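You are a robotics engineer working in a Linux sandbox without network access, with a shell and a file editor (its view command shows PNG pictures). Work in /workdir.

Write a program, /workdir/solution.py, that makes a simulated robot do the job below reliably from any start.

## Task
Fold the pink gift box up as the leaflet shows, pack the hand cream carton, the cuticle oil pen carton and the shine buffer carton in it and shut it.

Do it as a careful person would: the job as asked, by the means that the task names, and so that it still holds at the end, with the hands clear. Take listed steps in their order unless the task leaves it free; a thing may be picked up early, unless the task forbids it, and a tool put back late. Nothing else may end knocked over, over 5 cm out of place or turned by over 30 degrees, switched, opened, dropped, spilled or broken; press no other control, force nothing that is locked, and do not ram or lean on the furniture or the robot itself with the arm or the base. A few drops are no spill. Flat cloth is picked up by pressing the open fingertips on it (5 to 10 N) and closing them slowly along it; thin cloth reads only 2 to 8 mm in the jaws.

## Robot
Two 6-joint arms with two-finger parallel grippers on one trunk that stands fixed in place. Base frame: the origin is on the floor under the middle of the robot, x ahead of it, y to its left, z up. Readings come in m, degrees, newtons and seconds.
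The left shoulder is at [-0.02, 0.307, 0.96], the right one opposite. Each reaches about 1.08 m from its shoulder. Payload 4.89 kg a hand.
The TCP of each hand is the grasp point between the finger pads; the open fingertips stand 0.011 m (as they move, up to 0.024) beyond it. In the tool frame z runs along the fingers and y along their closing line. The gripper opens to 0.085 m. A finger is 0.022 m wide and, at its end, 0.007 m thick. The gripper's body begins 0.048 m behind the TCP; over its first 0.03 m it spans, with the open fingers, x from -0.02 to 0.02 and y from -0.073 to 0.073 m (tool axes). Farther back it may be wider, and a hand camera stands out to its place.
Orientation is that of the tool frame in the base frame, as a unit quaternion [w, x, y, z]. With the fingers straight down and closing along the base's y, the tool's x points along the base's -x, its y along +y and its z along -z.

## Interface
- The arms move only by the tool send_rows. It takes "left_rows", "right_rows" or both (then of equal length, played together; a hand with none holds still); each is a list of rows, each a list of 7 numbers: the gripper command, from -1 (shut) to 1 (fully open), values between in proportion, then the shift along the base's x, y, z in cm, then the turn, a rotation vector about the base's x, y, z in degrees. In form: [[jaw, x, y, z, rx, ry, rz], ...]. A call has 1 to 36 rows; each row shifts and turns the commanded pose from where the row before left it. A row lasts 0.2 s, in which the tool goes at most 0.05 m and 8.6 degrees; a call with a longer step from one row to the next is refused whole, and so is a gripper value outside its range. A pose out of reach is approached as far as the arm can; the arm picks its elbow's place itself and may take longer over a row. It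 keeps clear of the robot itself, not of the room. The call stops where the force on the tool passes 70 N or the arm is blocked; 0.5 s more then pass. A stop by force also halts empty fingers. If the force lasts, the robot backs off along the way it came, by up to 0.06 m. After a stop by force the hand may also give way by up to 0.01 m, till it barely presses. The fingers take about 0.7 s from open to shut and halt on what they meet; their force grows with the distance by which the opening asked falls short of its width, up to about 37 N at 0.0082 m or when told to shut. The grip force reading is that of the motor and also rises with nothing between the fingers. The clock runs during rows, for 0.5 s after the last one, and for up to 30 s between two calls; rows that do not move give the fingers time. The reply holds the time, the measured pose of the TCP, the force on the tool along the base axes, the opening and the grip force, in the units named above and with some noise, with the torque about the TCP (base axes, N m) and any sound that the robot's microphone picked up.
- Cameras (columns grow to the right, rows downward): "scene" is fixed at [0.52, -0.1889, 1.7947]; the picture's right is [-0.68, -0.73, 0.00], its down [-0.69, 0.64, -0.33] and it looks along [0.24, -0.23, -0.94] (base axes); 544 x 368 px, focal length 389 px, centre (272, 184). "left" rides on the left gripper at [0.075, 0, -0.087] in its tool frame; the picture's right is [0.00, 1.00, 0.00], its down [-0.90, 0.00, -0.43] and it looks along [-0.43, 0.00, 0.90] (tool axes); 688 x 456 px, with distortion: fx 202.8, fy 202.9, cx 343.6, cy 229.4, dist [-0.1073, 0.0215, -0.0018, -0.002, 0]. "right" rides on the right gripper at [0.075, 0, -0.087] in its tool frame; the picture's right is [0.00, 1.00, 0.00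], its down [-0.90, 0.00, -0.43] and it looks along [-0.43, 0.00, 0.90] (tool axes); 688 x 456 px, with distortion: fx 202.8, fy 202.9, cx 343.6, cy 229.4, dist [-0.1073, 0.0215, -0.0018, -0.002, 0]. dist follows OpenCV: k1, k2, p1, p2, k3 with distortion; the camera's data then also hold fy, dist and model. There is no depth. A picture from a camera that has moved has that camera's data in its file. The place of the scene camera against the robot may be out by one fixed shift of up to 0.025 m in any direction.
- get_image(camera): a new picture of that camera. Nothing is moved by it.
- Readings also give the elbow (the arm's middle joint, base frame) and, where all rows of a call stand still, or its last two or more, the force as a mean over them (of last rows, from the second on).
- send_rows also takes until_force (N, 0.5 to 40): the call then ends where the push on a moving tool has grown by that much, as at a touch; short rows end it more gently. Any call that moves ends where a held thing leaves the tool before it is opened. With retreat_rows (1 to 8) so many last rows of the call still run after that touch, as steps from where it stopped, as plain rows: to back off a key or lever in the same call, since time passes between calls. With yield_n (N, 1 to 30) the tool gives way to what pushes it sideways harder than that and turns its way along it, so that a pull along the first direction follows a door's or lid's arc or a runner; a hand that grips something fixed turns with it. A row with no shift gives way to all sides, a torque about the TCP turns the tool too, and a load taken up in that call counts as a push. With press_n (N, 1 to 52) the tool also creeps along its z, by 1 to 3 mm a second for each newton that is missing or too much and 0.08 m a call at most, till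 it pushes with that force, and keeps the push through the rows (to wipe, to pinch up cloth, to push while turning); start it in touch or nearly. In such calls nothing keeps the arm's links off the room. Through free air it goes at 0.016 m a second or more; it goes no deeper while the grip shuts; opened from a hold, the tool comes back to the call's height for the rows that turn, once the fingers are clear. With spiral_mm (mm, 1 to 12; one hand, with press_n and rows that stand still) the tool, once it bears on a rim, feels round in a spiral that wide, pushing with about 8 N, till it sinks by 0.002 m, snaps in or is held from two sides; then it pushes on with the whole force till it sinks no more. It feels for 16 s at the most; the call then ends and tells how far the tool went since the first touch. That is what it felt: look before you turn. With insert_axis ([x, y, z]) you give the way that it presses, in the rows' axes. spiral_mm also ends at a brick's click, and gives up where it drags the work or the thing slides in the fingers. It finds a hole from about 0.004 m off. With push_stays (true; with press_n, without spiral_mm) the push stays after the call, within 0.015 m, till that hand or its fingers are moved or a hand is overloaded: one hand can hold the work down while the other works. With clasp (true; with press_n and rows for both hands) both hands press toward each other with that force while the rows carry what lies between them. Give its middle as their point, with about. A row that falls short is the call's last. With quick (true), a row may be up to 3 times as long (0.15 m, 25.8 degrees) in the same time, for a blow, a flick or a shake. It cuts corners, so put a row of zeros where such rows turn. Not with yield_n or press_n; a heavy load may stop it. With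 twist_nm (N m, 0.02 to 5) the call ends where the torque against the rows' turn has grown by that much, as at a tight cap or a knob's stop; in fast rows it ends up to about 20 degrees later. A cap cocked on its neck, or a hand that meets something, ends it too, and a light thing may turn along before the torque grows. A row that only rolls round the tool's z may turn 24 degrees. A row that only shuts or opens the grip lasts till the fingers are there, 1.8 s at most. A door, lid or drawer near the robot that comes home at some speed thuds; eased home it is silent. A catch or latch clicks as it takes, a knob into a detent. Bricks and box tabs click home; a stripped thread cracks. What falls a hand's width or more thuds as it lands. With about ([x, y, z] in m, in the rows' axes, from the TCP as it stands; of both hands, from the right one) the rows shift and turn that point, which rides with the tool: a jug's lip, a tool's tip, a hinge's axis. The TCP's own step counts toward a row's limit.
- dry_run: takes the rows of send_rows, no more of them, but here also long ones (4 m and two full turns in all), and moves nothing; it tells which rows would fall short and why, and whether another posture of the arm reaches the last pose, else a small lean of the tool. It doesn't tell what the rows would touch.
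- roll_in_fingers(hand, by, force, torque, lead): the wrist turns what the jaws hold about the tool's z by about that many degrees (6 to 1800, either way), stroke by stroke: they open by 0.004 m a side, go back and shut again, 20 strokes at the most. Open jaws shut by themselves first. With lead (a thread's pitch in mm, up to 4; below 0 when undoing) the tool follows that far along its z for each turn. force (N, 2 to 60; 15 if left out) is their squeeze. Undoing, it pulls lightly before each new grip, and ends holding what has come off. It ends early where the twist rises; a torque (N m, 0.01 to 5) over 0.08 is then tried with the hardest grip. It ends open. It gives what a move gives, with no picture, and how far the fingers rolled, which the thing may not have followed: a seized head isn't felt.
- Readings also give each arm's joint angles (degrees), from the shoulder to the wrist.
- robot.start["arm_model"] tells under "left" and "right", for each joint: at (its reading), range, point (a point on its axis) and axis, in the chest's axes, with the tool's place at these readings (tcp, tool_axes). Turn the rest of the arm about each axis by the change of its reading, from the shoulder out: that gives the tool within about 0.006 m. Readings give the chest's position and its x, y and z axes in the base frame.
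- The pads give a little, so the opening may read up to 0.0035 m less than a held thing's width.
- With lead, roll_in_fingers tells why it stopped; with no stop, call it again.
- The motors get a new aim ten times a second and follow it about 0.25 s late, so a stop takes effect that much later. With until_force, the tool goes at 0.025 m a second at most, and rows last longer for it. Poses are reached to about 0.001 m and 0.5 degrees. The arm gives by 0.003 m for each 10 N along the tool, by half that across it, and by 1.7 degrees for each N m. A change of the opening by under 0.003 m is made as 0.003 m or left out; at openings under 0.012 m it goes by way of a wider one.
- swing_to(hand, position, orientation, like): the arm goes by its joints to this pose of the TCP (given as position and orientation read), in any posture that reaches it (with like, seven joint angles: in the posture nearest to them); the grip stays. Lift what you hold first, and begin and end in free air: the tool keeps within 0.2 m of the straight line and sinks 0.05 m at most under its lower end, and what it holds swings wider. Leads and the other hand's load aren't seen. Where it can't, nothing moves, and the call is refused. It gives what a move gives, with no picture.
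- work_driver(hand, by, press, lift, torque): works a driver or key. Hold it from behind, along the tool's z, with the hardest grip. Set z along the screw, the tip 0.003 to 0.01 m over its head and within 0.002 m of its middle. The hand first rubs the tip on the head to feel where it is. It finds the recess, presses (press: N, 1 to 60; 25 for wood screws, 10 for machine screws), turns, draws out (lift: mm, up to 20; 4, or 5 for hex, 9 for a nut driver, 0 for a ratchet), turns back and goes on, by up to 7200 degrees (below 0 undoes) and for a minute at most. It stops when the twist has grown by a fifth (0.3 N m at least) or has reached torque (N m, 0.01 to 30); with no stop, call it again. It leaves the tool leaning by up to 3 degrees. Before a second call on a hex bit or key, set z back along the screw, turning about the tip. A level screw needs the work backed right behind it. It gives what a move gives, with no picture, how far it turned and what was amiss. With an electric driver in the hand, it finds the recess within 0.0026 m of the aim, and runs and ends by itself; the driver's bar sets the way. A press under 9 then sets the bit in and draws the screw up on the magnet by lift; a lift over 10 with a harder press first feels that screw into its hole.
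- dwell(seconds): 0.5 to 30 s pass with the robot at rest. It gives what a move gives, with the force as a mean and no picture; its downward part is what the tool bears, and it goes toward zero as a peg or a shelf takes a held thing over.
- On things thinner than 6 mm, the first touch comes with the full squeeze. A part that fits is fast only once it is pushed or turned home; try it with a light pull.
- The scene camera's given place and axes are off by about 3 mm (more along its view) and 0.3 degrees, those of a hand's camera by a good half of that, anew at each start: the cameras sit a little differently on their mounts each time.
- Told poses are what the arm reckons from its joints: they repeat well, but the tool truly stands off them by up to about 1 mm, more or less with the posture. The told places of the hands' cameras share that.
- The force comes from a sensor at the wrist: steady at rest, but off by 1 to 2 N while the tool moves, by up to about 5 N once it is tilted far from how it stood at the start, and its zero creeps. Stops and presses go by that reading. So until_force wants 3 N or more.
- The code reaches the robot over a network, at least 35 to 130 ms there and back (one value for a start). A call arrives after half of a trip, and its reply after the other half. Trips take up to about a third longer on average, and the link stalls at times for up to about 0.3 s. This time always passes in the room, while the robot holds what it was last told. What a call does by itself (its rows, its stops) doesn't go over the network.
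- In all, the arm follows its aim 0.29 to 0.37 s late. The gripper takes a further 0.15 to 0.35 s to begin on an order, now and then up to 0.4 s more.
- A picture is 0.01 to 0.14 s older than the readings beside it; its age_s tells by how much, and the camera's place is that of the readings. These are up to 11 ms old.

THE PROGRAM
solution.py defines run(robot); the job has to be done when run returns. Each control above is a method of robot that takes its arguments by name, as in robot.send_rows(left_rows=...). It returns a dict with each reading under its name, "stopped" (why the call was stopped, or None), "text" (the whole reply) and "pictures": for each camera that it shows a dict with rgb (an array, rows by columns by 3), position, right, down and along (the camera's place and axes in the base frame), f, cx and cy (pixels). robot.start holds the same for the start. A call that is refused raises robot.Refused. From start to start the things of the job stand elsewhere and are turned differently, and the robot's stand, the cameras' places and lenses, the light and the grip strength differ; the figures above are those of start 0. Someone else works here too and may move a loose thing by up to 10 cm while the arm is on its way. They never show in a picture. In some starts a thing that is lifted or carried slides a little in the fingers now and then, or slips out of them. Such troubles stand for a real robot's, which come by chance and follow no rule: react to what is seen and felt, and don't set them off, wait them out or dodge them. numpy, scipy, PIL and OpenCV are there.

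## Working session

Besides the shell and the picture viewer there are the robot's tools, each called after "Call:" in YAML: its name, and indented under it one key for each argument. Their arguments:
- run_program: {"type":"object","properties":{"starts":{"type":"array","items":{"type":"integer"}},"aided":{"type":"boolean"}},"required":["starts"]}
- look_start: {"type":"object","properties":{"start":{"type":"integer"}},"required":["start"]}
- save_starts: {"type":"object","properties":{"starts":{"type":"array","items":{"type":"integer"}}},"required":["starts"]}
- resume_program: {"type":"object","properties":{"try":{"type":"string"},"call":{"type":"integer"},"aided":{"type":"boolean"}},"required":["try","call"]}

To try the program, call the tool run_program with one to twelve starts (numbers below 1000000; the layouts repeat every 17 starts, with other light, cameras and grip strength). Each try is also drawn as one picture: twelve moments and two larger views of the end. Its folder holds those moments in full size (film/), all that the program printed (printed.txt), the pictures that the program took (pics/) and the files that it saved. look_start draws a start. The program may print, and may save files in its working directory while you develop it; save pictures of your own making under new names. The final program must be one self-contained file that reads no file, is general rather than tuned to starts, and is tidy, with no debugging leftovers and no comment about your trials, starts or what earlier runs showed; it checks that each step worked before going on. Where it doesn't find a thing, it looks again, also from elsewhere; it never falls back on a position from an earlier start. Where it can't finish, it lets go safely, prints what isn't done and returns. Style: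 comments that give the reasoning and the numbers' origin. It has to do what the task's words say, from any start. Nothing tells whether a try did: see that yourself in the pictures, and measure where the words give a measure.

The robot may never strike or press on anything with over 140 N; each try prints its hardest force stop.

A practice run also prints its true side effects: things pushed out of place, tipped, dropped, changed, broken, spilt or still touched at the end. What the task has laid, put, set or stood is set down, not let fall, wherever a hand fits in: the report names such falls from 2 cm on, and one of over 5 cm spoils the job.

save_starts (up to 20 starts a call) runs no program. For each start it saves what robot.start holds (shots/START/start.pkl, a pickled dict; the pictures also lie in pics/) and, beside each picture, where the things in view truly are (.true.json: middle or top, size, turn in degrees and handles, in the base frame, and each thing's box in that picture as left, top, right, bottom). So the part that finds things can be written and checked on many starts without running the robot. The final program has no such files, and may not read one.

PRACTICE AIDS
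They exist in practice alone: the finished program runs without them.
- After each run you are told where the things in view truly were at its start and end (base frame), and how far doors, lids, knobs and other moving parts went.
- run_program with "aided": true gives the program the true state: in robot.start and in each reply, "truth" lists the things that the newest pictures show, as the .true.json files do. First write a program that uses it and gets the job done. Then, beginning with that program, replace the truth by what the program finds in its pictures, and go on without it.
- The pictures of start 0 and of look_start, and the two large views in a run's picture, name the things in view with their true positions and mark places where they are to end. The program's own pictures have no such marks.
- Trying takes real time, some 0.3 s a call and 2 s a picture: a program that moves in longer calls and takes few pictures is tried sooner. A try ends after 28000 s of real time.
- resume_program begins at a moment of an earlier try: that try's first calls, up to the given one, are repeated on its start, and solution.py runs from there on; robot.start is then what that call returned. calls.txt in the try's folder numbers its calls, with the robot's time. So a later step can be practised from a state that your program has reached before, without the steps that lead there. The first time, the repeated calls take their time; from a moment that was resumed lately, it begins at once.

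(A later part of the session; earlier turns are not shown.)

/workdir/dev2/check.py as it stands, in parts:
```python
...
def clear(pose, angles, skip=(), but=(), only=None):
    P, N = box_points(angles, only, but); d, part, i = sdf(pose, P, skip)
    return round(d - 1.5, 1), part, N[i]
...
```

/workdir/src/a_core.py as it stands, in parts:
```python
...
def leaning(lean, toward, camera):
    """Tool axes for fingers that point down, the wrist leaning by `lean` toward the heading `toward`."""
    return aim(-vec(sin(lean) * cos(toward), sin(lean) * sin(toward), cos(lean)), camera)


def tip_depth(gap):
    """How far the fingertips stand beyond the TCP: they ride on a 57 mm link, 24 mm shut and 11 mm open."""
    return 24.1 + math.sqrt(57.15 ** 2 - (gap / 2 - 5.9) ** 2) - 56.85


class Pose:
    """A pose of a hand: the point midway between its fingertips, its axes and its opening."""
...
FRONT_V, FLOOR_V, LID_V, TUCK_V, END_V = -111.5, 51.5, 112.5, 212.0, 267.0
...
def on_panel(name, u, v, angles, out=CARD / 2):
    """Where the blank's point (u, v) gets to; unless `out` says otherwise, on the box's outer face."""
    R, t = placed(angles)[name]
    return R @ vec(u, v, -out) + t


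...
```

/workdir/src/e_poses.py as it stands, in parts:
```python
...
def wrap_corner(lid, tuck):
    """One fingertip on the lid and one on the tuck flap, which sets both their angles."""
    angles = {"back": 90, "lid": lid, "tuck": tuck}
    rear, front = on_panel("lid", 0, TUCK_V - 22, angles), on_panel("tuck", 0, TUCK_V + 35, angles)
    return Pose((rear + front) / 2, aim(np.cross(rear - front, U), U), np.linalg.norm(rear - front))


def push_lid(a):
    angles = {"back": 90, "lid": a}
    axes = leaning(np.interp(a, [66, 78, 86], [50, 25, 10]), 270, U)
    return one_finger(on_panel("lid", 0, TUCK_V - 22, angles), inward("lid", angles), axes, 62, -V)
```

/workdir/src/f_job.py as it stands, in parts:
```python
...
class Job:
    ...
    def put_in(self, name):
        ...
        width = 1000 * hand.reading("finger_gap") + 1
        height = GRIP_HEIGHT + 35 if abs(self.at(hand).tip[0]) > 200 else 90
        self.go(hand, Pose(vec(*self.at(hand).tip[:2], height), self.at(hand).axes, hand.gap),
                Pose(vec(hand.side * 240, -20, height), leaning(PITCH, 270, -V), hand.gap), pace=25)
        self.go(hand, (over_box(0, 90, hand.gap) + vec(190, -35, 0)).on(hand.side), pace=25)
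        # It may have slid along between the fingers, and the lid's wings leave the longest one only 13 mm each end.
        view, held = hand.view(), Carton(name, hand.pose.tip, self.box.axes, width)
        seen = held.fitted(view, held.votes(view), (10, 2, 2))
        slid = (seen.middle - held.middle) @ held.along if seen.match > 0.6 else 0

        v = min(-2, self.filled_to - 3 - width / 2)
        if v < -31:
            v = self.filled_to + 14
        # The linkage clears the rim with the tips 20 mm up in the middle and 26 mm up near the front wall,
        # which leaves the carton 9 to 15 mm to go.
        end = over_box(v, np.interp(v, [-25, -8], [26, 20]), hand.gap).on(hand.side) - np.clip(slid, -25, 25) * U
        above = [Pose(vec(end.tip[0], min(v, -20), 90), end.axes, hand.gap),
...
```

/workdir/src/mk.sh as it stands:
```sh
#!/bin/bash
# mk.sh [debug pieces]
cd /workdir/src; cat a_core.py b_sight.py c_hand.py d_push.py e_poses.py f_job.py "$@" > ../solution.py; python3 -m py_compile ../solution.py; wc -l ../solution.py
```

```bash
cd /workdir; cat dev2/dbg.py dev2/res.py dev2/mkres.sh; cat /tmp/m1.py; cat dev2/check.py | head -120; ls runs | tail -20
```

```text
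# ================= DEBUG =================
import time as _time, pickle as _pickle
SHORT = {'front wall':'F','back wall':'B','lid':'LID','tuck flap':'T','left front ear':'lfe','right front ear':'rfe','left back ear':'lbe','right back ear':'rbe',
 'left outer wall':'lo','left wall top':'lt','left inner wall':'li','right outer wall':'ro','right wall top':'rt','right inner wall':'ri','left lid wing':'lw','right lid wing':'rw'}
LONG = {'F':'front','B':'back','LID':'lid','T':'tuck','lfe':'left front ear','rfe':'right front ear','lbe':'left back ear','rbe':'right back ear','lo':'left outer','lt':'left top','li':'left inner','ro':'right outer','rt':'right top','ri':'right inner','lw':'left wing','rw':'right wing'}
np.set_printoptions(suppress=True, precision=1, linewidth=200)
class Spy:
    def __init__(s, r):
        s.r = r; s.start = r.start; s.Refused = r.Refused; s.T = {t['name']: t for t in r.start.get('truth', [])}; s.n = 0; s.t = r.start['t']; s.pics = []; s.fmax = 0
    def __getattr__(s, n):
        def call(**k):
            out = getattr(s.r, n)(**k); s.n += 1; s.t = out.get('t', s.t)
            s.T.update({t['name']: t for t in out.get('truth', [])})
            if n == 'get_image': p = out['pictures'][k['camera']]; s.pics.append((k['camera'], dict(p, rgb=cv2.imencode('.png', p['rgb'])[1])))
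            else:
                if out.get('heard'): print('  heard', out['heard'], '#%d' % s.n)
                if out.get('stopped'): print('  stop', out['stopped'][15:65], '#%d' % s.n)
            return out
        return call
_last = {}
def report(job, tag, unsure=()):
    R = job.robot; T = R.T; out = ['%s #%d t%d' % (tag, R.n, R.t)]
    b = T.get('pink gift box'); x, y, _ = job.box.origin
    out.append('(%.0f,%.0f,%.1f)' % (x, y, job.box.yaw))
    if b: out.append('err(%.0f,%.0f,%.1f)' % (x - 1000 * b['centre'][0], y - 1000 * b['centre'][1], wrap(job.box.yaw - b['yaw'])))
    for n, k in SHORT.items():
        t = T.get('pink gift box ' + n); e = job.angles[LONG[k]]
        if t:
            if abs(t['now'] - _last.get(k, 0)) > 2 or abs(e - _last.get(k + 'e', 0)) > 4: out.append('%s %.0f/%.0f' % (k, e, t['now'])); _last[k] = t['now']; _last[k + 'e'] = e
        elif abs(e - _last.get(k, 0)) > 2: out.append('%s %.0f' % (k, e)); _last[k] = e
    print(*out)
    duty = {s: h.duty and next((n for n in ('LEVER', 'FLOOR_PIN', 'FLAP_PIN', 'FRONT_GRIP') if globals().get(n) is h.duty), 'WALL_PIN') for s, h in job.hands.items()}
    F = lambda f: f and [*map(float, f.origin), float(f.yaw)]
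    with open('states.txt', 'a') as f: f.write(repr((R.n, tag, F(job.box), F(job.station), F(job.board), {k: round(float(v), 1) for k, v in job.angles.items()}, {s: [round(float(x), 3) for x in h.mount] for s, h in job.hands.items()}, [round(float(x), 3) for x in job.scene_mount], {k: float(v) for k, v in job.packed.items()}, duty)) + '\n')
_Job = Job
class Job(_Job):
    what = ''
    def achieve(self, what, *a, **k):
        self.what = what; return super().achieve(what, *a, **k)
    def look(self, expected={}):
        before = dict(self.angles), [*self.box.origin, self.box.yaw]; self.robot.pics = []
        try: super().look(expected)
        finally:
            with open('look%03d.pkl' % self.robot.n, 'wb') as f: _pickle.dump(dict(what=self.what, before=before, expected=expected, pics=self.robot.pics, truth=self.robot.T, mounts={h.name: h.mount for h in self.hands.values()}, scene=self.scene_mount), f)
        report(self, self.what); self.what = '.'
    def calibrate(self, hand):
        super().calibrate(hand); print('mount', hand.name, hand.mount[:3], np.round(hand.mount[3:] * 10) )
    def find(self, name):
        super().find(name); c = self.cartons[name]; t = self.robot.T.get(name)
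        print('found', name[:5], self.station.local(c.middle)[:2].round(), '%.2f' % c.match, *(['err', (c.middle - 1000 * np.array(t['centre']))[:2].round()] if t else []))
    def check_shut(self):
        super().check_shut(); T = self.robot.T
        print('lid %.1f' % self.angles['lid'], *['%s %.0f' % (k, T['pink gift box ' + n]['now']) for n, k in SHORT.items() if 'pink gift box ' + n in T])
    def put_in(self, name):
        super().put_in(name); print('put', name[:5], {k[:5]: round(float(v), 1) for k, v in self.packed.items()})
    def check_packed(self, name):
        super().check_packed(name); T = self.robot.T
        if 'pink gift box' in T:
            b = T['pink gift box']; F = Frame(b['centre'][0] * 1000, b['centre'][1] * 1000, 759.5, b['yaw'])
            for n in [name]:
                if n in T: print('   ', n[:5], 'filled %.0f' % self.filled_to, F.local(1000 * np.array(T[n]['centre'])), 'yaw %.0f' % wrap(T[n]['yaw'] - F.yaw), 'tilt', T[n].get('tilt'))
_run = run
def run(robot):
    _run(Spy(robot))

def restore(robot):
    R = Spy(robot); R.n = STATE[0]; job = Job(R)
    _, _, box, station, board, job.angles, mounts, sm, job.packed = STATE[:9]
    job.box, job.station, job.board = Frame(*box), Frame(*station), Frame(*board); job.scene_mount = np.array(sm)
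    for s, h in job.hands.items():
        h.mount = np.array(mounts[s])
        if len(STATE) > 9 and STATE[9][s]: h.duty = globals()[STATE[9][s]]; h.duty = h.duty.on(s) if h.duty is WALL_PIN else h.duty
    return job
def show(job, hand, tag=''):
    b = job.robot.T.get('pink gift box')
    print(tag, hand.name[0], job.at(hand).tip, 'F', job.box.axes.T @ hand.reading('force'), 'gap %.1f' % (1000 * hand.reading('finger_gap')), b and (b['centre'], b['yaw'], b['tilt']), hand.reply.get('stopped') or '')
def finish(job, stages):
    try:
        for s in stages: getattr(job, s)()
        print('done')
    except Trouble as t:
        job.free_hands(); print('Stopped', t)
def ang(job, *keys):
    job.robot.get_image(camera='scene'); T = job.robot.T; b = T['pink gift box']
    return ' '.join('%s %.0f' % (k, T['pink gift box ' + n]['now']) for n, k in SHORT.items() if k in keys and 'pink gift box ' + n in T) + ' box %s %s' % (b['centre'], b['yaw'])
#!/bin/bash
# mkres.sh RUN CALL piece
cd /workdir; (echo -n "STATE = "; grep "^($2," runs/$1*/states.txt | tail -1) > /tmp/state.py; src/mk.sh ../dev2/dbg.py /tmp/state.py ../dev2/res.py $3
exec(open('/workdir/dev2/mock.py').read())
x,y=map(float,sys.argv[1:3])
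J=job(x,y); m=J.robot
for hand in J.hands.values():
    for pose in (Pose(vec(110, 30, 200), leaning(25, 0, -U)), None, Pose(vec(160, -10, 180), aim(-Z, U))):
        hand.move(J.station.pose(pose.on(hand.side) if pose else REST[hand.side]))
    J.park(hand)
print('cal',m.t); J.fold(); print('fold',m.t); J.shut(); print('shut',m.t)
import pickle, sys
from scipy.optimize import least_squares
import json, os
for _f in 'a_core b_sight c_hand d_push e_poses f_job'.split(): exec(compile(open('/workdir/src/%s.py' % _f).read(), _f, 'exec'))
def seg_box(a, b, hx, ht):
    a, b = vec(0, *a), vec(0, *b); z = unit(b - a); x = vec(1, 0, 0)
    return ((a + b) / 2, np.column_stack([x, np.cross(z, x), z]), vec(hx, ht, np.linalg.norm(b - a) / 2 + ht * 0.6))
def abox(x0, x1, y0, y1, z0, z1):
    return (vec(x0 + x1, y0 + y1, z0 + z1) / 2, np.eye(3), abs(vec(x1 - x0, y1 - y0, z1 - z0)) / 2)
def hand_boxes(gap):
    h, t = gap / 2, tip_depth(gap); B = {}
    drv = np.array([np.interp(gap, [0, 42, 85], [56, 65, 66]), np.interp(gap, [0, 42, 85], [-64, -76, -89])])
    for s in (1, -1):
        B['pad%d' % s] = abox(-11, 11, s * h, s * (h + 7.2), t - 37.5, t)
        B['foll%d' % s] = abox(-8, 8, s * (h + 7), s * (h + 12), t - 40, t - 6)
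        B['knuck%d' % s] = seg_box((s * (h + 8), t - 44), (s * (h + 26), t - 49), 13.5, 6)
        B['coup%d' % s] = seg_box((s * (h + 26), t - 49), (s * drv[0], drv[1]), 13.5, 6)
        B['link%d' % s] = seg_box((s * (h + 8), t - 46), (s * 13, -82), 19.5, 5.5)
        B['drv%d' % s] = seg_box((s * 30, -85), (s * drv[0], drv[1]), 12, 7)
    B['palm'] = abox(-15, 15, -22, 22, -95, -48); B['palm2'] = abox(-20, 20, -42, 42, -95, -70)
    B['cam'] = abox(64, 98, -20, 20, -117, -80); B['arm'] = abox(37, 66, -8, 8, -127, -103); B['block'] = abox(-56, -32, -20, 20, -125, -80)
    for k in range(2):
        Rk = rot(Z, 45 * k); B['base%d' % k] = (vec(0, 0, -131), Rk, vec(37.5, 17, 39)); B['base%d' % (k + 2)] = (vec(0, 0, -131), Rk, vec(17, 37.5, 39))
        B['wrist%d' % k] = (vec(0, 0, -235), Rk, vec(42, 19, 65)); B['wrist%d' % (k + 2)] = (vec(0, 0, -235), Rk, vec(19, 42, 65))
    return B
def sdf(pose, P, skip=()):
    q = (P - pose.tcp) @ pose.axes; best = (1e9, None, None)
    for n, (c, R, h) in hand_boxes(pose.gap).items():
        if n.rstrip('-0123') in skip: continue
        d = abs((q - c) @ R) - h; d = np.linalg.norm(np.maximum(d, 0), axis=1) + np.minimum(d.max(1), 0)
        i = d.argmin()
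        if d[i] < best[0]: best = (d[i], n, i)
    return best
def hand_points(pose):
    g = np.array(np.meshgrid(*[np.linspace(-1, 1, 4)] * 3)).reshape(3, -1).T; N = []; P = []
    for n, (c, R, h) in hand_boxes(pose.gap).items(): P.append(c + (g * h) @ R.T); N += [n] * len(g)
    return pose.tcp + np.vstack(P) @ pose.axes.T, N
_S = {}
for n, (_, _, _, o) in PANELS.items():
    o = np.array(o, float); pts = []
    for a, b in zip(o, np.roll(o, -1, 0)): pts += list(np.linspace(a, b, int(np.linalg.norm(b - a) / 2) + 2))
    for u in np.arange(o[:, 0].min(), o[:, 0].max(), 4):
        for v in np.arange(o[:, 1].min(), o[:, 1].max(), 4):
            if cv2.pointPolygonTest(o.astype(np.float32), (float(u), float(v)), False) > 0: pts.append((u, v))
    _S[n] = np.c_[np.array(pts), np.zeros(len(pts))]
def box_points(angles, only=None, but=()):
    T = placed(angles); P = []; N = []
    for n, s in _S.items():
        if n in but or (only and n not in only): continue
        P.append(s @ T[n][0].T + T[n][1]); N += [n] * len(s)
    return np.vstack(P), N
def clear(pose, angles, skip=(), but=(), only=None):
    P, N = box_points(angles, only, but); d, part, i = sdf(pose, P, skip)
    return round(d - 1.5, 1), part, N[i]
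def low(pose):
    P, N = hand_points(pose); m = np.array([not n.startswith(('pad', 'foll')) for n in N]); i = np.where(m)[0][P[m, 2].argmin()]
    return round(P[i, 2] + 1.5, 1), N[i]
def hands(a, b):
    P, N = hand_points(b); d, part, i = sdf(a, P); return round(d, 1), part, N[i]
def report(tag, seq, skip=('pad',), other=None):
    """seq: list of (pose, angles)"""
    w = min(((clear(p, a, skip), i) for i, (p, a) in enumerate(seq)), key=lambda x: x[0][0])
    w2 = min(((clear(p, a), i) for i, (p, a) in enumerate(seq)), key=lambda x: x[0][0])
    s = '%s: body %s@%d all %s@%d low %s' % (tag, w[0], w[1], w2[0], w2[1], min(low(p) for p, a in seq))
    if other is not None: s += ' hands %s' % (min(hands(p, other) for p, a in seq),)
    print(s.replace('np.float64', '').replace("'", ''))
MODEL = pickle.load(open('/workdir/shots/10/start.pkl', 'rb'))['arm_model']
def fk(h, q):
    m = MODEL[h]; p = np.array(m['tcp']); R = np.array(m['tool_axes']).T
    for j in (6, 5, 4, 3, 1, 0):
        r = rot(unit(vec(*m['axis'][j])), q[j] - m['at'][j]); c = np.array(m['point'][j]); p = c + r @ (p - c); R = r @ R
    return (p + [0, 0, 0.96]) * 1000, R
def ik(h, pose, q0=None):
    m = MODEL[h]; q0 = np.array(m['at'] if q0 is None else q0, float); J = [0, 1, 3, 4, 5, 6]
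    def f(x):
        q = q0.copy(); q[J] = x; p, R = fk(h, q)
        return np.r_[p - pose.tcp, 200 * Rotation.from_matrix(R @ pose.axes.T).as_rotvec()]
    lo, hi = np.array(m['range'])[J].T
    r = least_squares(f, np.clip(q0[J], lo + 1e-3, hi - 1e-3), bounds=(lo, hi)); q = q0.copy(); q[J] = r.x
    return q, np.linalg.norm(r.fun)
def reachable(h, poses, F=Frame(734, -230, 759.5, -90)):
    q = None; out = []
    for p in poses:
        q, e = ik(h, F.pose(p), q); out.append((e, q))
    Q = np.array([o[1] for o in out])
    print('   ik', h, 'err %.1f' % max(o[0] for o in out), 'min', Q.min(0).round()[[0, 1, 3, 4, 5, 6]], 'max', Q.max(0).round()[[0, 1, 3, 4, 5, 6]])
024_start10
025_start10
026_start10
027_start10
028_start10
029_start10
030_start10
031_start10
032_start10
033_start10
034_start10
035_start10
036_start10
037_start10
038_start10
039_start10
040_start16
040_start2
040_start5
041_start16
```

```bash
cd /workdir; cat dev2/mock.py; cat > /tmp/t1.py <<'EOF'
exec(open('/workdir/dev2/check.py').read())
base={'front':90,'back':90}
for s in ('left','right'):
    base.update({s+' outer':90,s+' top':90,s+' inner':90,s+' front ear':90,s+' back ear':90,s+' wing':95})
def interp(a,b,n=6):
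    out=[]
    r=Rotation.from_matrix(b.axes@a.axes.T).as_rotvec()
    for t in np.linspace(0,1,n):
        ax=Rotation.from_rotvec(r*t).as_matrix()@a.axes; g=a.gap+(b.gap-a.gap)*t
        tcp=a.tcp+(b.tcp-a.tcp)*t
        out.append(Pose(tcp+ax[:,2]*tip_depth(g),ax,g))
    return out
for bend in (113,122,127):
    a=wrap_corner(63,bend); b=push_lid(66)
    print(bend,'a',a.tip.round(1),a.axes[:,2].round(2),round(a.gap,1),'b',b.tip.round(1),b.axes[:,2].round(2))
    for p in interp(a,b):
        across=p.axes[:,1]*np.sign(p.axes[1,1])
        print('  ',clear(p,{**base,'lid':64,'tuck':bend},only=['front']), 'front tip',(p.tip-across*p.gap/2).round(1),'rear',(p.tip+across*p.gap/2).round(1))
for lid in (50,55,60,63,66,70):
  for t in (104,110,115,122):
    print(lid,t,on_panel('tuck',0,END_V,{**base,'lid':lid,'tuck':t}).round(1),end=' | ')
  print()
EOF
python3 /tmp/t1.py
```

```text
exec(open('/workdir/dev2/check.py').read())
class Mock:
    class Refused(Exception): pass
    def __init__(s, start=10):
        s.start = {k: v for k, v in pickle.load(open('/workdir/shots/%d/start.pkl' % start, 'rb')).items() if k != 'pictures'}; s.start['stopped'] = None
        s.r = dict(s.start); s.q = {'left': None, 'right': None}; s.J = None; s.lim = 5; s.t = 0; s.seen = set(); s.grip = {'left': 0, 'right': 0}
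    def local(s, p, R, gap):
        F = s.J.box; return Pose(F.local(p + R[:, 2] * tip_depth(gap)), F.axes.T @ R, gap)
    def get(s, h):
        w, x, y, z = s.r[h + '_orientation']
        return np.array(s.r[h + '_position']) * 1000, Rotation.from_quat([x, y, z, w]).as_matrix(), s.r[h + '_finger_gap'] * 1000
    def dwell(s, seconds): s.t += seconds; return dict(s.r, stopped=None)
    def send_rows(s, left_rows=None, right_rows=None, **o):
        fr = sys._getframe(); pace = 0; where = []; stop = None
        while fr:
            if fr.f_code.co_name == 'move': pace = fr.f_locals['pace']
            if fr.f_code.co_filename == 'f_job' and fr.f_code.co_name not in ('go', 'achieve', 'bend', '<lambda>', 'fold', 'pack', 'step'): where.append('%s:%d' % (fr.f_code.co_name, fr.f_lineno))
            if fr.f_code.co_name == 'achieve': where.append(fr.f_locals['what'])
            fr = fr.f_back
        for h, rows in (('left', left_rows), ('right', right_rows)):
            if not rows: continue
            if 'until_force' in o and 'start_front' in where[0]: rows = rows[:max(1, len(rows) // 2)]; stop = 'touch'
            s.t += 0.7 + 0.2 * len(rows)
            p, R, gap = s.get(h); other = s.local(*s.get('left' if h == 'right' else 'right')); w = (99,); hh = (99,); lo = (99,); e = 0; el = 180; w2 = 90; j6 = 0; jump = 0
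            for r in rows:
                assert np.linalg.norm(r[1:4]) <= 5 and np.linalg.norm(r[4:]) <= 8.6 and -1 <= r[0] <= 1, (where, r)
                n = 1 + int(np.linalg.norm(r[1:4]) * 10 / 8)
                for k in range(n):
                    p = p + np.array(r[1:4]) * 10 / n; R = Rotation.from_rotvec(np.radians(r[4:]) / n).as_matrix() @ R; gap = (r[0] + 1) * 42.5
                    P = s.local(p, R, gap)
                    if pace >= 20: w = min(w, clear(P, s.J.angles))
                hh = min(hh, hands(P, other)); lo = min(lo, low(P)); q0 = s.q[h]
                s.q[h], er = ik(h, Pose(p + R[:, 2] * tip_depth(gap), R, gap), s.q[h]); e = max(e, er); el = min(el, abs(s.q[h][3])); w2 = min(w2, abs(s.q[h][5])); j6 = max(j6, abs(s.q[h][6]))
            x, y, z, ww = Rotation.from_matrix(R).as_quat()
            s.r.update({h + '_position': p / 1000, h + '_orientation': [ww, x, y, z], h + '_finger_gap': gap / 1000, h + '_grasp_force': 10})
            msg = [('box', w)] * int(w[0] < s.lim) + [('hands', hh)] * int(hh[0] < 20) + [('low', lo)] * int(lo[0] < 6) + [('ik', round(e))] * int(e > 1) + [('elbow', round(el))] * int(el < 18) + [('wrist2', round(w2))] * int(w2 < 20) + [('j6', round(j6))] * int(j6 > 200)
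            if msg: print(h[0].upper(), '<'.join(where), str(msg).replace('np.float64', '').replace("'", '').replace('(', '').replace(')', ''))
        return dict(s.r, stopped=stop, text='')
def job(x=735, y=-200, yaw=-90, start=10, **angles):
    m = Mock(start); J = Job(m); m.J = J; J.box = Frame(x, y, 759.5, yaw); J.station = Frame(x, y, 759.5, yaw)
    J.angles.update({k.replace('_', ' '): v for k, v in angles.items()})
    b = J.station.point(vec(100, BOARD_V + FRONT_V + OVERHANG, 0)); J.board = Frame(b[0], b[1], BOARD_Z, yaw)
    def look(expected={}):
        J.angles.update(expected)
        for h in J.hands.values():
            if h.duty is None: J.park(h)
    J.look = look
    for h in J.hands.values(): h.view = lambda: None
    globals()['fit_box'] = lambda views, box, angles, *a: (box, angles)
    look({}); return J
113 a [  0.  -29.   84.4] [ 0.    0.73 -0.68] 35.7 b [  0.  -39.5  70.5] [ 0.    0.77 -0.64]
   (np.float64(5.5), 'foll1', 'front') front tip [  0.  -41.1  71.4] rear [  0.  -16.9  97.5]
   (np.float64(0.6), 'pad1', 'front') front tip [  0.  -44.6  66.3] rear [  0.  -17.1  96.6]
   (np.float64(-3.0), 'pad1', 'front') front tip [  0.  -48.2  61.4] rear [  0.  -17.5  95.9]
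   (np.float64(-0.9), 'pad1', 'front') front tip [  0.  -51.9  56.5] rear [  0.  -18.   95.2]
   (np.float64(2.6), 'pad1', 'front') front tip [  0.  -55.6  51.6] rear [  0.  -18.7  94.7]
   (np.float64(6.5), 'pad1', 'front') front tip [  0.  -59.4  46.8] rear [  0.  -19.6  94.3]
122 a [  0.  -26.2  84.3] [ 0.    0.82 -0.58] 32.3 b [  0.  -39.5  70.5] [ 0.    0.77 -0.64]
   (np.float64(4.8), 'foll1', 'front') front tip [  0.  -35.6  71.2] rear [  0.  -16.9  97.5]
   (np.float64(-1.3), 'foll1', 'front') front tip [  0.  -40.   65.9] rear [  0.  -17.3  96.7]
   (np.float64(-3.8), 'pad1', 'front') front tip [  0.  -44.5  60.8] rear [  0.  -17.8  96. ]
   (np.float64(-2.8), 'pad1', 'front') front tip [  0.  -49.3  55.9] rear [  0.  -18.3  95.4]
   (np.float64(1.4), 'pad1', 'front') front tip [  0.  -54.3  51.3] rear [  0.  -18.9  94.8]
   (np.float64(6.5), 'pad1', 'front') front tip [  0.  -59.4  46.8] rear [ -0.  -19.6  94.3]
127 a [  0.  -24.7  84.5] [ 0.    0.86 -0.52] 30.4 b [  0.  -39.5  70.5] [ 0.    0.77 -0.64]
   (np.float64(6.1), 'foll1', 'front') front tip [  0.  -32.6  71.4] rear [  0.  -16.9  97.5]
   (np.float64(-0.9), 'foll1', 'front') front tip [  0.  -37.3  65.9] rear [  0.  -17.4  96.8]
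   (np.float64(-3.0), 'pad1', 'front') front tip [  0.  -42.4  60.7] rear [  0.  -18.   96.1]
   (np.float64(-3.4), 'pad1', 'front') front tip [  0.  -47.8  55.7] rear [  0.  -18.5  95.4]
   (np.float64(0.7), 'pad1', 'front') front tip [  0.  -53.5  51.1] rear [  0.  -19.1  94.8]
   (np.float64(6.5), 'pad1', 'front') front tip [  0.  -59.4  46.8] rear [ -0.  -19.6  94.3]
50 104 [  0.  -50.2  76.2] | 50 110 [  0.  -44.9  73.8] | 50 115 [  0.  -40.4  72.2] | 50 122 [  0.  -33.9  70.7] | 
55 104 [  0.  -51.1  67.3] | 55 110 [  0.  -45.7  65.3] | 55 115 [  0.  -41.   64.2] | 55 122 [  0.  -34.4  63.2] | 
60 104 [  0.  -51.3  58.3] | 60 110 [  0.  -45.7  56.8] | 60 115 [  0.  -41.   56.1] | 60 122 [  0.  -34.2  55.7] | 
63 104 [  0.  -51.   52.9] | 63 110 [  0.  -45.3  51.8] | 63 115 [  0.  -40.6  51.3] | 63 122 [  0.  -33.9  51.3] | 
66 104 [  0.  -50.4  47.6] | 66 110 [  0.  -44.7  46.7] | 66 115 [  0.  -39.9  46.5] | 66 122 [  0.  -33.2  46.8] | 
70 104 [  0.  -49.2  40.5] | 70 110 [  0.  -43.5  40. ] | 70 115 [  0.  -38.7  40.1] | 70 122 [  0.  -32.   40.9] | 
```

```bash
cd /workdir; python3 - <<'EOF'
import re
s=open('/workdir/src/e_poses.py').read()
s=s.replace("axes = leaning(np.interp(a, [66, 78, 86], [50, 25, 10]), 270, U)","axes = leaning(np.interp(a, [66, 86], [22, 10]), 270, U)")
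s=s.replace('''def push_lid(a):
''','''def push_lid(a):
    """The rear finger stays on the lid; the front one opens away from the flap, out over the front wall."""
''')
open('/workdir/src/e_poses.py','w').write(s)
EOF
python3 /tmp/t1.py | head -21
```

```text
113 a [  0.  -29.   84.4] [ 0.    0.73 -0.68] 35.7 b [  0.  -49.7  83.3] [ 0.    0.37 -0.93]
   (np.float64(5.5), 'foll1', 'front') front tip [  0.  -41.1  71.4] rear [  0.  -16.9  97.5]
   (np.float64(3.9), 'pad1', 'front') front tip [  0.  -48.2  69.8] rear [  0.  -17.8  97.3]
   (np.float64(8.1), 'pad1', 'front') front tip [  0.  -55.5  69. ] rear [  0.  -18.7  96.9]
   (np.float64(13.2), 'pad1', 'front') front tip [  0.  -63.1  69.1] rear [  0.  -19.5  96.4]
   (np.float64(20.2), 'pad1', 'front') front tip [  0.  -70.8  69.9] rear [ -0.  -20.3  95.7]
   (np.float64(27.9), 'pad1', 'front') front tip [ -0.  -78.5  71.7] rear [  0.  -21.   94.9]
122 a [  0.  -26.2  84.3] [ 0.    0.82 -0.58] 32.3 b [  0.  -49.7  83.3] [ 0.    0.37 -0.93]
   (np.float64(4.8), 'foll1', 'front') front tip [  0.  -35.6  71.2] rear [  0.  -16.9  97.5]
   (np.float64(3.4), 'pad1', 'front') front tip [  0.  -43.4  69. ] rear [ -0.  -17.8  97.4]
   (np.float64(4.5), 'pad1', 'front') front tip [  0.  -51.8  67.8] rear [ -0.  -18.7  97.1]
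   (np.float64(10.5), 'pad1', 'front') front tip [  0.  -60.6  67.8] rear [ -0.  -19.5  96.6]
   (np.float64(18.7), 'pad1', 'front') front tip [  0.  -69.5  69.1] rear [ -0.  -20.3  95.9]
   (np.float64(27.9), 'pad1', 'front') front tip [  0.  -78.5  71.7] rear [  0.  -21.   94.9]
127 a [  0.  -24.7  84.5] [ 0.    0.86 -0.52] 30.4 b [  0.  -49.7  83.3] [ 0.    0.37 -0.93]
   (np.float64(6.1), 'foll1', 'front') front tip [  0.  -32.6  71.4] rear [  0.  -16.9  97.5]
   (np.float64(1.8), 'foll1', 'front') front tip [  0.  -40.7  68.7] rear [ -0.  -17.9  97.5]
   (np.float64(2.4), 'pad1', 'front') front tip [  0.  -49.6  67.3] rear [ -0.  -18.7  97.3]
   (np.float64(8.9), 'pad1', 'front') front tip [  0.  -59.1  67.2] rear [ -0.  -19.5  96.8]
   (np.float64(17.8), 'pad1', 'front') front tip [  0.  -68.8  68.7] rear [ -0.  -20.3  96. ]
   (np.float64(27.9), 'pad1', 'front') front tip [  0.  -78.5  71.7] rear [  0.  -21.   94.9]
```

```bash
cd /workdir; sed -i 's/if seen.match > 0.6 else 0/if seen.match > 0.4 else 0/' src/f_job.py; src/mk.sh ../dev2/dbg.py; timeout 500 python3 /tmp/m1.py 735 -200 2>&1 | tail -30; cat /tmp/m2.py; cat dev2/lk.py
```

```text
1499 ../solution.py
cal 29.000000000000007
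L right_back:441<lock_side:448<lock the left wall [box, 1.6, foll1, left wing]
fold 509.5999999999997
R tuck_in:620<shut the lid<shut:632 [box, -4.8, pad-1, tuck]
shut 574.5999999999997
exec(open('/workdir/dev2/mock.py').read())
x,y=map(float,sys.argv[1:3])
J=job(x,y); m=J.robot
for k in PANELS: J.angles[k]=90
J.angles.update(lid=-28,tuck=57); J.angles['left wing']=J.angles['right wing']=95
import itertools
cur={}
def spot_carton(name,views,board,z=0):
    fr=sys._getframe(1).f_code.co_name
    if fr=='pick': return cur['c']
    if fr=='put_in': return None
    v=min(-2, FLOOR_V - 7 - sum(w for n,w in J.packed.items() if n!=name) - CARTONS[name][2] / 2)
    return Carton(name,J.box.point(vec(0,v,10)),CARTONS[name][1],-90)
Hand.holds=lambda s:True
J.find=lambda name:None
rng=np.random.default_rng(int(sys.argv[3]))
for side in (1,-1):
  J.packed={}
  for name in CARTONS:
    u,v,h=side*rng.uniform(355,600),rng.uniform(-40,280),rng.uniform(0,180)
    print('--',name,round(u),round(v),round(h))
    cur['c']=J.cartons[name]=Carton(name,J.box.point(vec(u,v,10)),CARTONS[name][1],h)
    try: J.put_in(name); J.check_packed(name)
    except Trouble as t: print(t); J.free_hands()
print(m.t)
import pickle, sys, glob
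for _f in 'a_core b_sight c_hand d_push e_poses f_job'.split(): exec(compile(open('/workdir/src/%s.py' % _f).read(), _f, 'exec'))
_s = open('/workdir/dev2/dbg.py').read(); exec(_s[_s.index('SHORT ='):_s.index('class Spy')])
def load(path):
    d = pickle.load(open(path, 'rb'))
    d['views'] = [View(dict(p, rgb=cv2.imdecode(p['rgb'], 1)), d['mounts'].get(c, d['scene'])) for c, p in d['pics']]
    T = d['truth']; b = T.get('pink gift box')
    if b:
        d['frame'] = Frame(b['centre'][0] * 1000, b['centre'][1] * 1000, 759.5, b['yaw'])
        d['angles'] = {**d['before'][0], **{LONG[k]: T['pink gift box ' + n]['now'] for n, k in SHORT.items() if 'pink gift box ' + n in T}}
    return d
def remeasure(d):
    J = Job.__new__(Job); J.angles = d['before'][0]
    return J.measure(d['views'][:2], Frame(*d['before'][1]), d['expected'], 5)
def overlay(view, fits, size=(620, 460)):
    im = cv2.cvtColor(cv2.merge([view.hue, view.saturation, view.value]), cv2.COLOR_HSV2BGR); im = np.clip(im * 170, 0, 255).astype(np.uint8)
    im = cv2.resize(im, None, fx=2, fy=2); allp = []
    for (frame, angles), col in zip(fits, [(0, 255, 0), (255, 0, 0)]):
        for name, (R, t) in placed(angles).items():
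            p = view.pixels(frame.point(PANELS[name][3] @ R[:, :2].T + t)) * 2 + 0.5; allp.append(p)
            cv2.polylines(im, [np.round(p * 16).astype(np.int32)], True, col, 1, cv2.LINE_AA, 4)
    p = np.vstack(allp); c = (p.min(0) + p.max(0)) / 2; s = max((np.ptp(p, axis=0) + 80) / size)
    return cv2.warpAffine(im, np.array([[1 / s, 0, size[0] / 2 - c[0] / s], [0, 1 / s, size[1] / 2 - c[1] / s]]), size)
if __name__ == '__main__':
    ims = []
    for a in sys.argv[1:]:
        r, n = a.split(':'); d = load(glob.glob('/workdir/runs/%s*/look%03d.pkl' % (r, int(n)))[0]); fit = remeasure(d)
        print(a, {k: (round(fit[1][k]), round(d.get('angles', {}).get(k, 0))) for k in [*d['expected'], 'front', 'back', 'lid']}, 'share %.2f' % pink_share(d['views'][:2], *fit))
        ims += [overlay(v, [fit]) for v in d['views'][:2]]
    if len(ims) % 2: ims.append(ims[0] * 0)
    cv2.imwrite('/tmp/a.png', np.vstack([np.hstack(ims[i:i + 2]) for i in range(0, len(ims), 2)]))
import json, ast
def pic(run, name, mount=None):
    d = glob.glob('/workdir/runs/%s*' % run)[0]; p = json.load(open('%s/pics/%s.json' % (d, name))); p['rgb'] = cv2.imread('%s/pics/%s.png' % (d, name))[..., ::-1]
    S = ast.literal_eval(open(d + '/states.txt').readlines()[-1]); m = S[7] if 'scene' in name else S[6][1 if 'right' in name else -1]
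    return View(p, np.array(m) if mount is None else mount), S
```

```bash
cd /workdir; sed -n 620p src/f_job.py; grep -n "" src/f_job.py | sed -n 612,624p
```

```text
        self.go(hand, self.at(hand) + vec(40, 0, 90))
612:            path[:0] = [wrap_corner(50, a) for a in span(40, bend, 8)] + [wrap_corner(a, bend) for a in span(53, 63, 3)]
613:        self.go(hand, path[0] + vec(60, 0, 120), path[0] + 70 * Z)
614:        self.go(hand, path[0], pace=8)
615:        if hand.feel(*map(self.box.pose, path), force=14):
616:            raise Trouble("the flap or a wing met the rim")
617:        self.go(hand, *map(push_lid, span(76, 86, 2)), pace=5)
618:        hand.press(-Z, 10, 14)
619:        self.go(hand, self.at(hand) + 20 * Z, pace=4)
620:        self.go(hand, self.at(hand) + vec(40, 0, 90))
621:        self.release(self.left)
622:
623:    def check_shut(self):
624:        self.look({"lid": 90, "tuck": 90})
```

Call:
run_program:
  starts: [16,5]
  aided: true

```text
start 16: the program ran to its end; ended at 931 s after 406 calls; force stops 0; side effects: none; picture: runs/042_start16/film.png
truly, at the start (base frame, m): pink gift box middle [0.825, -0.271, 0.759], turned 21.0 degrees; hand cream carton middle [0.711, 0.099, 0.766], turned 143.0 degrees; pink gift box inside top [0.823, -0.268, 0.761], turned 21.0 degrees; cuticle oil pen carton middle [0.849, -0.711, 0.761], turned -4.0 degrees; shine buffer carton middle [0.719, -0.571, 0.766], turned 120.0 degrees; pink gift box tuck flap middle [0.738, -0.049, 0.759], turned to -0.0 degrees (shut 90.0, open 0.0); pink gift box left lid wing middle [0.673, -0.156, 0.759], turned to 0.0 degrees (shut 90.0, open 0.0); pink gift box left inner wall middle [0.652, -0.339, 0.759], turned to -0.0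 degrees (shut 90.0, open 0.0); pink gift box lid middle [0.766, -0.12, 0.759], turned to -0.0 degrees (shut 90.0, open 0.0); pink gift box left wall top middle [0.683, -0.327, 0.759], turned to -0.0 degrees (shut 90.0, open 0.0); pink gift box left front ear middle [0.754, -0.386, 0.759], turned to -0.0 degrees (shut 90.0, open 0.0); pink gift box left back ear middle [0.695, -0.235, 0.759], turned to 0.0 degrees (shut 90.0, open 0.0); pink gift box left outer wall middle [0.714, -0.315, 0.759], turned to -0.0 degrees (shut 90.0, open 0.0); pink gift box back wall middle [0.795, -0.195, 0.759], turned to -0.0 degrees (shut 90.0, open 0.0); pink gift box right lid wing middle [0.858, -0.084, 0.759], turned to 0.0 degrees (shut 90.0, open 0.0)
truly, at the end (base frame, m): pink gift box left wall top middle [0.719, -0.062, 0.82], turned to 94.6 degrees (shut 90.0, open 0.0); pink gift box right wall top middle [0.732, -0.232, 0.821], turned to 88.3 degrees (shut 90.0, open 0.0); pink gift box left outer wall middle [0.718, -0.059, 0.79], turned to 89.6 degrees (shut 90.0, open 0.0); pink gift box left lid wing middle [0.721, -0.072, 0.796], turned to 95.5 degrees (shut 90.0, open 0.0); pink gift box right outer wall middle [0.733, -0.235, 0.79], turned to 89.5 degrees (shut 90.0, open 0.0); pink gift box left inner wall middle [0.719, -0.066, 0.79], turned to 84.7 degrees (shut 90.0, open 0.0); pink gift box right lid wing middle [0.733, -0.221, 0.796], turned to 95.5 degrees (shut 90.0, open 0.0); pink gift box right inner wall middle [0.732, -0.228, 0.791], turned to 91.0 degrees (shut 90.0, open 0.0); gift board middle [0.846, -0.3, 0.754], turned -90.0 degrees; pink gift box lid middle [0.726, -0.147, 0.818], turned to 91.5 degrees (shut 90.0, open 0.0); pink gift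 box front wall middle [0.674, -0.151, 0.79], turned to 89.3 degrees (shut 90.0, open 0.0); pink gift box back wall middle [0.776, -0.143, 0.79], turned to 91.1 degrees (shut 90.0, open 0.0); gift box leaflet middle [1.188, -0.37, 0.883], turned -95.0 degrees
truly, parts that move: pink gift box tuck flap turns from 90 (shut) to 0 (open) degrees: -0 at the start, -0 to 102.2 on the way, 88.1 at the end; pink gift box left lid wing turns from 90 (shut) to 0 (open) degrees: 0 at the start, 0 to 168 on the way, 95.5 at the end; pink gift box left inner wall turns from 90 (shut) to 0 (open) degrees: -0 at the start, -0.8 to 110.1 on the way, 84.7 at the end; pink gift box lid turns from 90 (shut) to 0 (open) degrees: -0 at the start, -31.8 to 91.5 on the way, 91.5 at the end; pink gift box left wall top turns from 90 (shut) to 0 (open) degrees: -0 at the start, -0.6 to 94.7 on the way, 94.6 at the end; pink gift box left front ear turns from 90 (shut) to 0 (open) degrees: -0 at the start, -13.3 to 90 on the way, 89.4 at the end; pink gift box left back ear turns from 90 (shut) to 0 (open) degrees: 0 at the start, -27.8 to 90 on the way, 89.4 at the end; pink gift box left outer wall turns from 90 (shut) to 0 (open) degrees: -0 at the start, -0.3 to 90.4 on the way, 89.6 at the end
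,-6.6) err(-1,-1,-0.6)
. #73 t114 (837,-240,-29.6) err(-2,0,-0.6)
. #85 t137 (786,-195,-52.0) err(-2,0,-0.0)
. #97 t155 (776,-177,-58.2) err(-1,1,-0.2)
. #109 t177 (712,-153,-89.5) err(-1,0,0.5)
lift the back wall #126 t230 (712,-150,-87.3) err(-1,-1,-0.3) B 33/33
  stop 15 (right hand): the force on the tool changed by  #129
lift the front wall #135 t255 (712,-150,-87.3) err(-2,-0,-0.3) F 36/37
set the back wall #150 t314 (712,-150,-87.8) err(-1,-1,0.2) B 86/88 LID 4/2 lbe 0/-13 rbe 0/-13
set the front wall #158 t349 (716,-150,-86.6) err(-1,-1,0.4) F 85/85
. #163 t357 (717,-149,-86.5) err(0,0,0.5)
fold the left ears in #174 t392 (720,-149,-86.7) err(1,0,0.3) F 91/90 B 78/80 lfe 85/84 lbe 84/78
fold the right ears in #188 t436 (719,-149,-86.9) err(-1,-1,0.1) B 74/75 rfe 83/82 rbe 73/80
raise the right outer wall #197 t461 (720,-148,-86.8) err(-1,-1,0.2) ro 38/39
raise the left outer wall #212 t502 (721,-148,-86.7) err(1,0,0.3) lo 40/40 ro 38/36
  heard click #229
lock the left wall #235 t560 (719,-146,-86.9) err(-1,1,0.1) B 85/88 lfe 88/89 lbe 90/89 lo 88/90 lt 82/91 li 75/88 ro 38/29
  stop 6 (right hand): the held thing left the tool; the  #248
  heard click #253
lock the right wall #259 t615 (719,-149,-86.6) err(-1,-2,0.4) rfe 88/89 rbe 85/89 ro 94/90 rt 88/88 ri 80/91
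. #264 t626 (720,-147,-86.5) err(0,0,0.5) B 90/89
fold the left wing #274 t659 (724,-150,-87.1) err(2,-3,-0.1) lw 104/96
fold the right wing #287 t696 (722,-147,-86.6) err(-1,-0,0.4) LID -0/-1 lt 82/94 li 75/85 rw 98/96
fold the tuck flap #299 t726 (723,-147,-86.6) err(0,0,0.4) LID -29/-30 T 54/54
found hand  [-429.   14.] 0.81 err [-3. -2.]
put hand  {'hand ': 30.5}
pack the hand cream carton #330 t779 (724,-147,-86.9) err(1,-1,0.1)
    hand  filled 20 [-0.2 35.1 10.5] yaw -180 tilt 0
found shine [421.   3.] 0.98 err [-0. -1.]
put shine {'hand ': 30.0, 'shine': 28.6}
pack the shine buffer carton #355 t816 (726,-147,-85.4) err(1,-0,-0.4)
    shine filled -13 [-0.1 -1.   9.5] yaw -2 tilt 0
found cutic [552. 134.] 0.87 err [1. 9.]
put cutic {'hand ': 30.0, 'shine': 28.0, 'cutic': 17.7}
pack the cuticle oil pen carton #380 t855 (726,-147,-85.4) err(1,0,-0.4)
    cutic filled -37 [ -0.3 -26.1  12.5] yaw 179 tilt 90
lower the lid #390 t888 (725,-147,-85.3) err(-0,0,-0.3) LID 38/38
shut the lid #403 t921 (726,-147,-85.4) err(0,-0,-0.4) LID 99/92 T 96/88
lid 88.8 F 89 B 91 LID 92 T 88 lfe 89 rfe 89 lbe 89 rbe 89 lo 90 lt 95 li 85 ro 90 rt 88 ri 91 lw 96 rw 96
The box is folded, packed and shut.

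start 5: the program ran to its end; ended at 935 s after 409 calls; force stops 0; side effects: none; picture: runs/042_start5/film.png
truly, at the start (base frame, m): pink gift box middle [0.774, -0.352, 0.759], turned -105.0 degrees; hand cream carton middle [0.687, 0.087, 0.767], turned -51.0 degrees; pink gift box inside top [0.778, -0.353, 0.761], turned -105.0 degrees; cuticle oil pen carton middle [0.732, -0.645, 0.766], turned 151.0 degrees; shine buffer carton middle [0.874, -0.678, 0.766], turned -35.0 degrees; pink gift box right front ear middle [0.669, -0.435, 0.759], turned to -0.0 degrees (shut 90.0, open 0.0); pink gift box right inner wall middle [0.726, -0.532, 0.759], turned to -0.0 degrees (shut 90.0, open 0.0); pink gift box right wall top middle [0.735, -0.5, 0.759], turned to -0.0 degrees (shut 90.0, open 0.0); pink gift box left front ear middle [0.724, -0.227, 0.759], turned to -0.0 degrees (shut 90.0, open 0.0); pink gift box right outer wall middle [0.744, -0.467, 0.759], turned to 0.0 degrees (shut 90.0, open 0.0)
truly, at the end (base frame, m): pink gift box right wall top middle [0.741, -0.23, 0.821], turned to 85.0 degrees (shut 90.0, open 0.0); pink gift box left wall top middle [0.734, -0.06, 0.821], turned to 85.4 degrees (shut 90.0, open 0.0); pink gift box right outer wall middle [0.741, -0.234, 0.79], turned to 89.6 degrees (shut 90.0, open 0.0); pink gift box left outer wall middle [0.734, -0.057, 0.79], turned to 89.6 degrees (shut 90.0, open 0.0); pink gift box right inner wall middle [0.741, -0.227, 0.791], turned to 94.3 degrees (shut 90.0, open 0.0); pink gift box right lid wing middle [0.742, -0.22, 0.796], turned to 95.9 degrees (shut 90.0, open 0.0); pink gift box left inner wall middle [0.734, -0.064, 0.791], turned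 to 93.9 degrees (shut 90.0, open 0.0); pink gift box left lid wing middle [0.736, -0.071, 0.796], turned to 96.0 degrees (shut 90.0, open 0.0); gift board middle [0.845, -0.29, 0.754], turned -92.0 degrees; pink gift box lid middle [0.738, -0.145, 0.818], turned to 91.5 degrees (shut 90.0, open 0.0); pink gift box front wall middle [0.686, -0.148, 0.79], turned to 89.3 degrees (shut 90.0, open 0.0); pink gift box tuck flap middle [0.689, -0.147, 0.789], turned to 88.1 degrees (shut 90.0, open 0.0); pink gift box back wall middle [0.788, -0.143, 0.79], turned to 91.1 degrees (shut 90.0, open 0.0)
truly, parts that move: pink gift box right front ear turns from 90 (shut) to 0 (open) degrees: -0 at the start, -14.4 to 90 on the way, 89.4 at the end; pink gift box right inner wall turns from 90 (shut) to 0 (open) degrees: -0 at the start, -0 to 108.1 on the way, 94.3 at the end; pink gift box right wall top turns from 90 (shut) to 0 (open) degrees: -0 at the start, -0 to 98.7 on the way, 85 at the end; pink gift box left front ear turns from 90 (shut) to 0 (open) degrees: -0 at the start, -14.4 to 90 on the way, 89.4 at the end; pink gift box right outer wall turns from 90 (shut) to 0 (open) degrees: 0 at the start, 0 to 90.4 on the way, 89.6 at the end; pink gift box back wall turns from 90 (shut) to 0 (open) degrees: -0 at the start, -0.5 to 146.9 on the way, 91.1 at the end; pink gift box right back ear turns from 90 (shut) to 0 (open) degrees: 0 at the start, -25.1 to 90 on the way, 89.4 at the end; pink gift box front wall turns from 90 (shut) to 0 (open) degrees: 0 at the start, -3.1 to 143.3 on the way, 89.3 at the end
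07 (766,-276,-84.4) err(0,1,-0.4)
. #80 t128 (743,-172,-89.6) err(0,-0,-0.6)
. #91 t147 (735,-119,-92.3) err(-0,-0,-0.3)
. #102 t166 (724,-158,-90.5) err(1,-0,-0.5)
. #111 t184 (721,-145,-90.8) err(0,-0,0.2)
lift the back wall #128 t230 (722,-142,-88.7) err(0,-0,0.3) B 33/33
  stop 13 (right hand): the force on the tool changed by  #131
lift the front wall #137 t253 (723,-143,-88.6) err(1,-1,0.4) F 35/36
set the back wall #152 t311 (722,-143,-89.2) err(0,-1,-0.2) B 87/87 lbe 0/-12 rbe 0/-12
set the front wall #160 t345 (729,-143,-87.4) err(1,-1,-0.4) F 85/85
. #165 t353 (729,-142,-87.4) err(1,-0,-0.4)
fold the left ears in #176 t389 (730,-143,-87.9) err(1,0,0.1) F 90/90 B 76/77 lfe 82/83 lbe 88/79
fold the right ears in #190 t433 (730,-143,-88.0) err(0,-1,-0.0) F 95/89 B 72/74 rfe 102/82 rbe 73/82
raise the right outer wall #199 t458 (731,-143,-88.1) err(-0,-1,-0.1) ro 38/39
raise the left outer wall #214 t500 (733,-141,-88.4) err(1,0,-0.4) lo 39/39 ro 38/36
  heard click #229
lock the left wall #235 t550 (733,-140,-89.0) err(1,1,-1.0) F 90/89 B 86/88 LID 4/1 lfe 89/89 lbe 92/89 lo 91/90 lt 88/84 li 88/95 ro 38/29
  heard click #251
lock the right wall #257 t602 (733,-141,-89.0) err(1,0,0.0) rfe 88/89 rbe 85/89 ro 89/90 rt 94/85 ri 80/94
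. #262 t614 (733,-140,-89.1) err(1,1,-0.1) F 95/90
fold the left wing #272 t646 (735,-140,-89.3) err(2,1,-0.3) B 90/90 lw 109/96
fold the right wing #285 t685 (734,-139,-89.4) err(0,0,-0.4) rw 102/96
fold the tuck flap #297 t715 (736,-138,-89.2) err(1,1,-0.2) LID -29/-28 T 54/54
found hand  [-429.   19.] 0.87 err [-1. -1.]
put hand  {'hand ': 30.7}
pack the hand cream carton #328 t772 (736,-138,-89.3) err(1,1,-0.3)
    hand  filled 20 [-1.4 35.  10.5] yaw 0 tilt 0
found shine [524. 172.] 0.96 err [-0.  3.]
  stop 12 (right hand): the force on the tool changed by  #343
put shine {'hand ': 30.0, 'shine': 28.6}
pack the shine buffer carton #358 t821 (738,-139,-88.7) err(1,0,-0.7)
    shine filled -6 [0.2 6.  9.5] yaw -180 tilt 0
found cutic [498.  30.] 0.99 err [ 1. -0.]
put cutic {'hand ': 30.0, 'shine': 28.0, 'cutic': 22.9}
pack the cuticle oil pen carton #383 t859 (738,-139,-88.7) err(1,0,-0.7)
    cutic filled -34 [ -0.7 -21.    9.5] yaw -1 tilt 0
lower the lid #393 t893 (738,-138,-88.5) err(1,1,-0.5) LID 38/39
shut the lid #406 t925 (738,-145,-87.9) err(0,0,0.1) LID 97/92 T 92/88
lid 89.1 F 89 B 91 LID 92 T 88 lfe 89 rfe 89 lbe 90 rbe 89 lo 90 lt 85 li 94 ro 90 rt 85 ri 94 lw 96 rw 96
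The box is folded, packed and shut.
```

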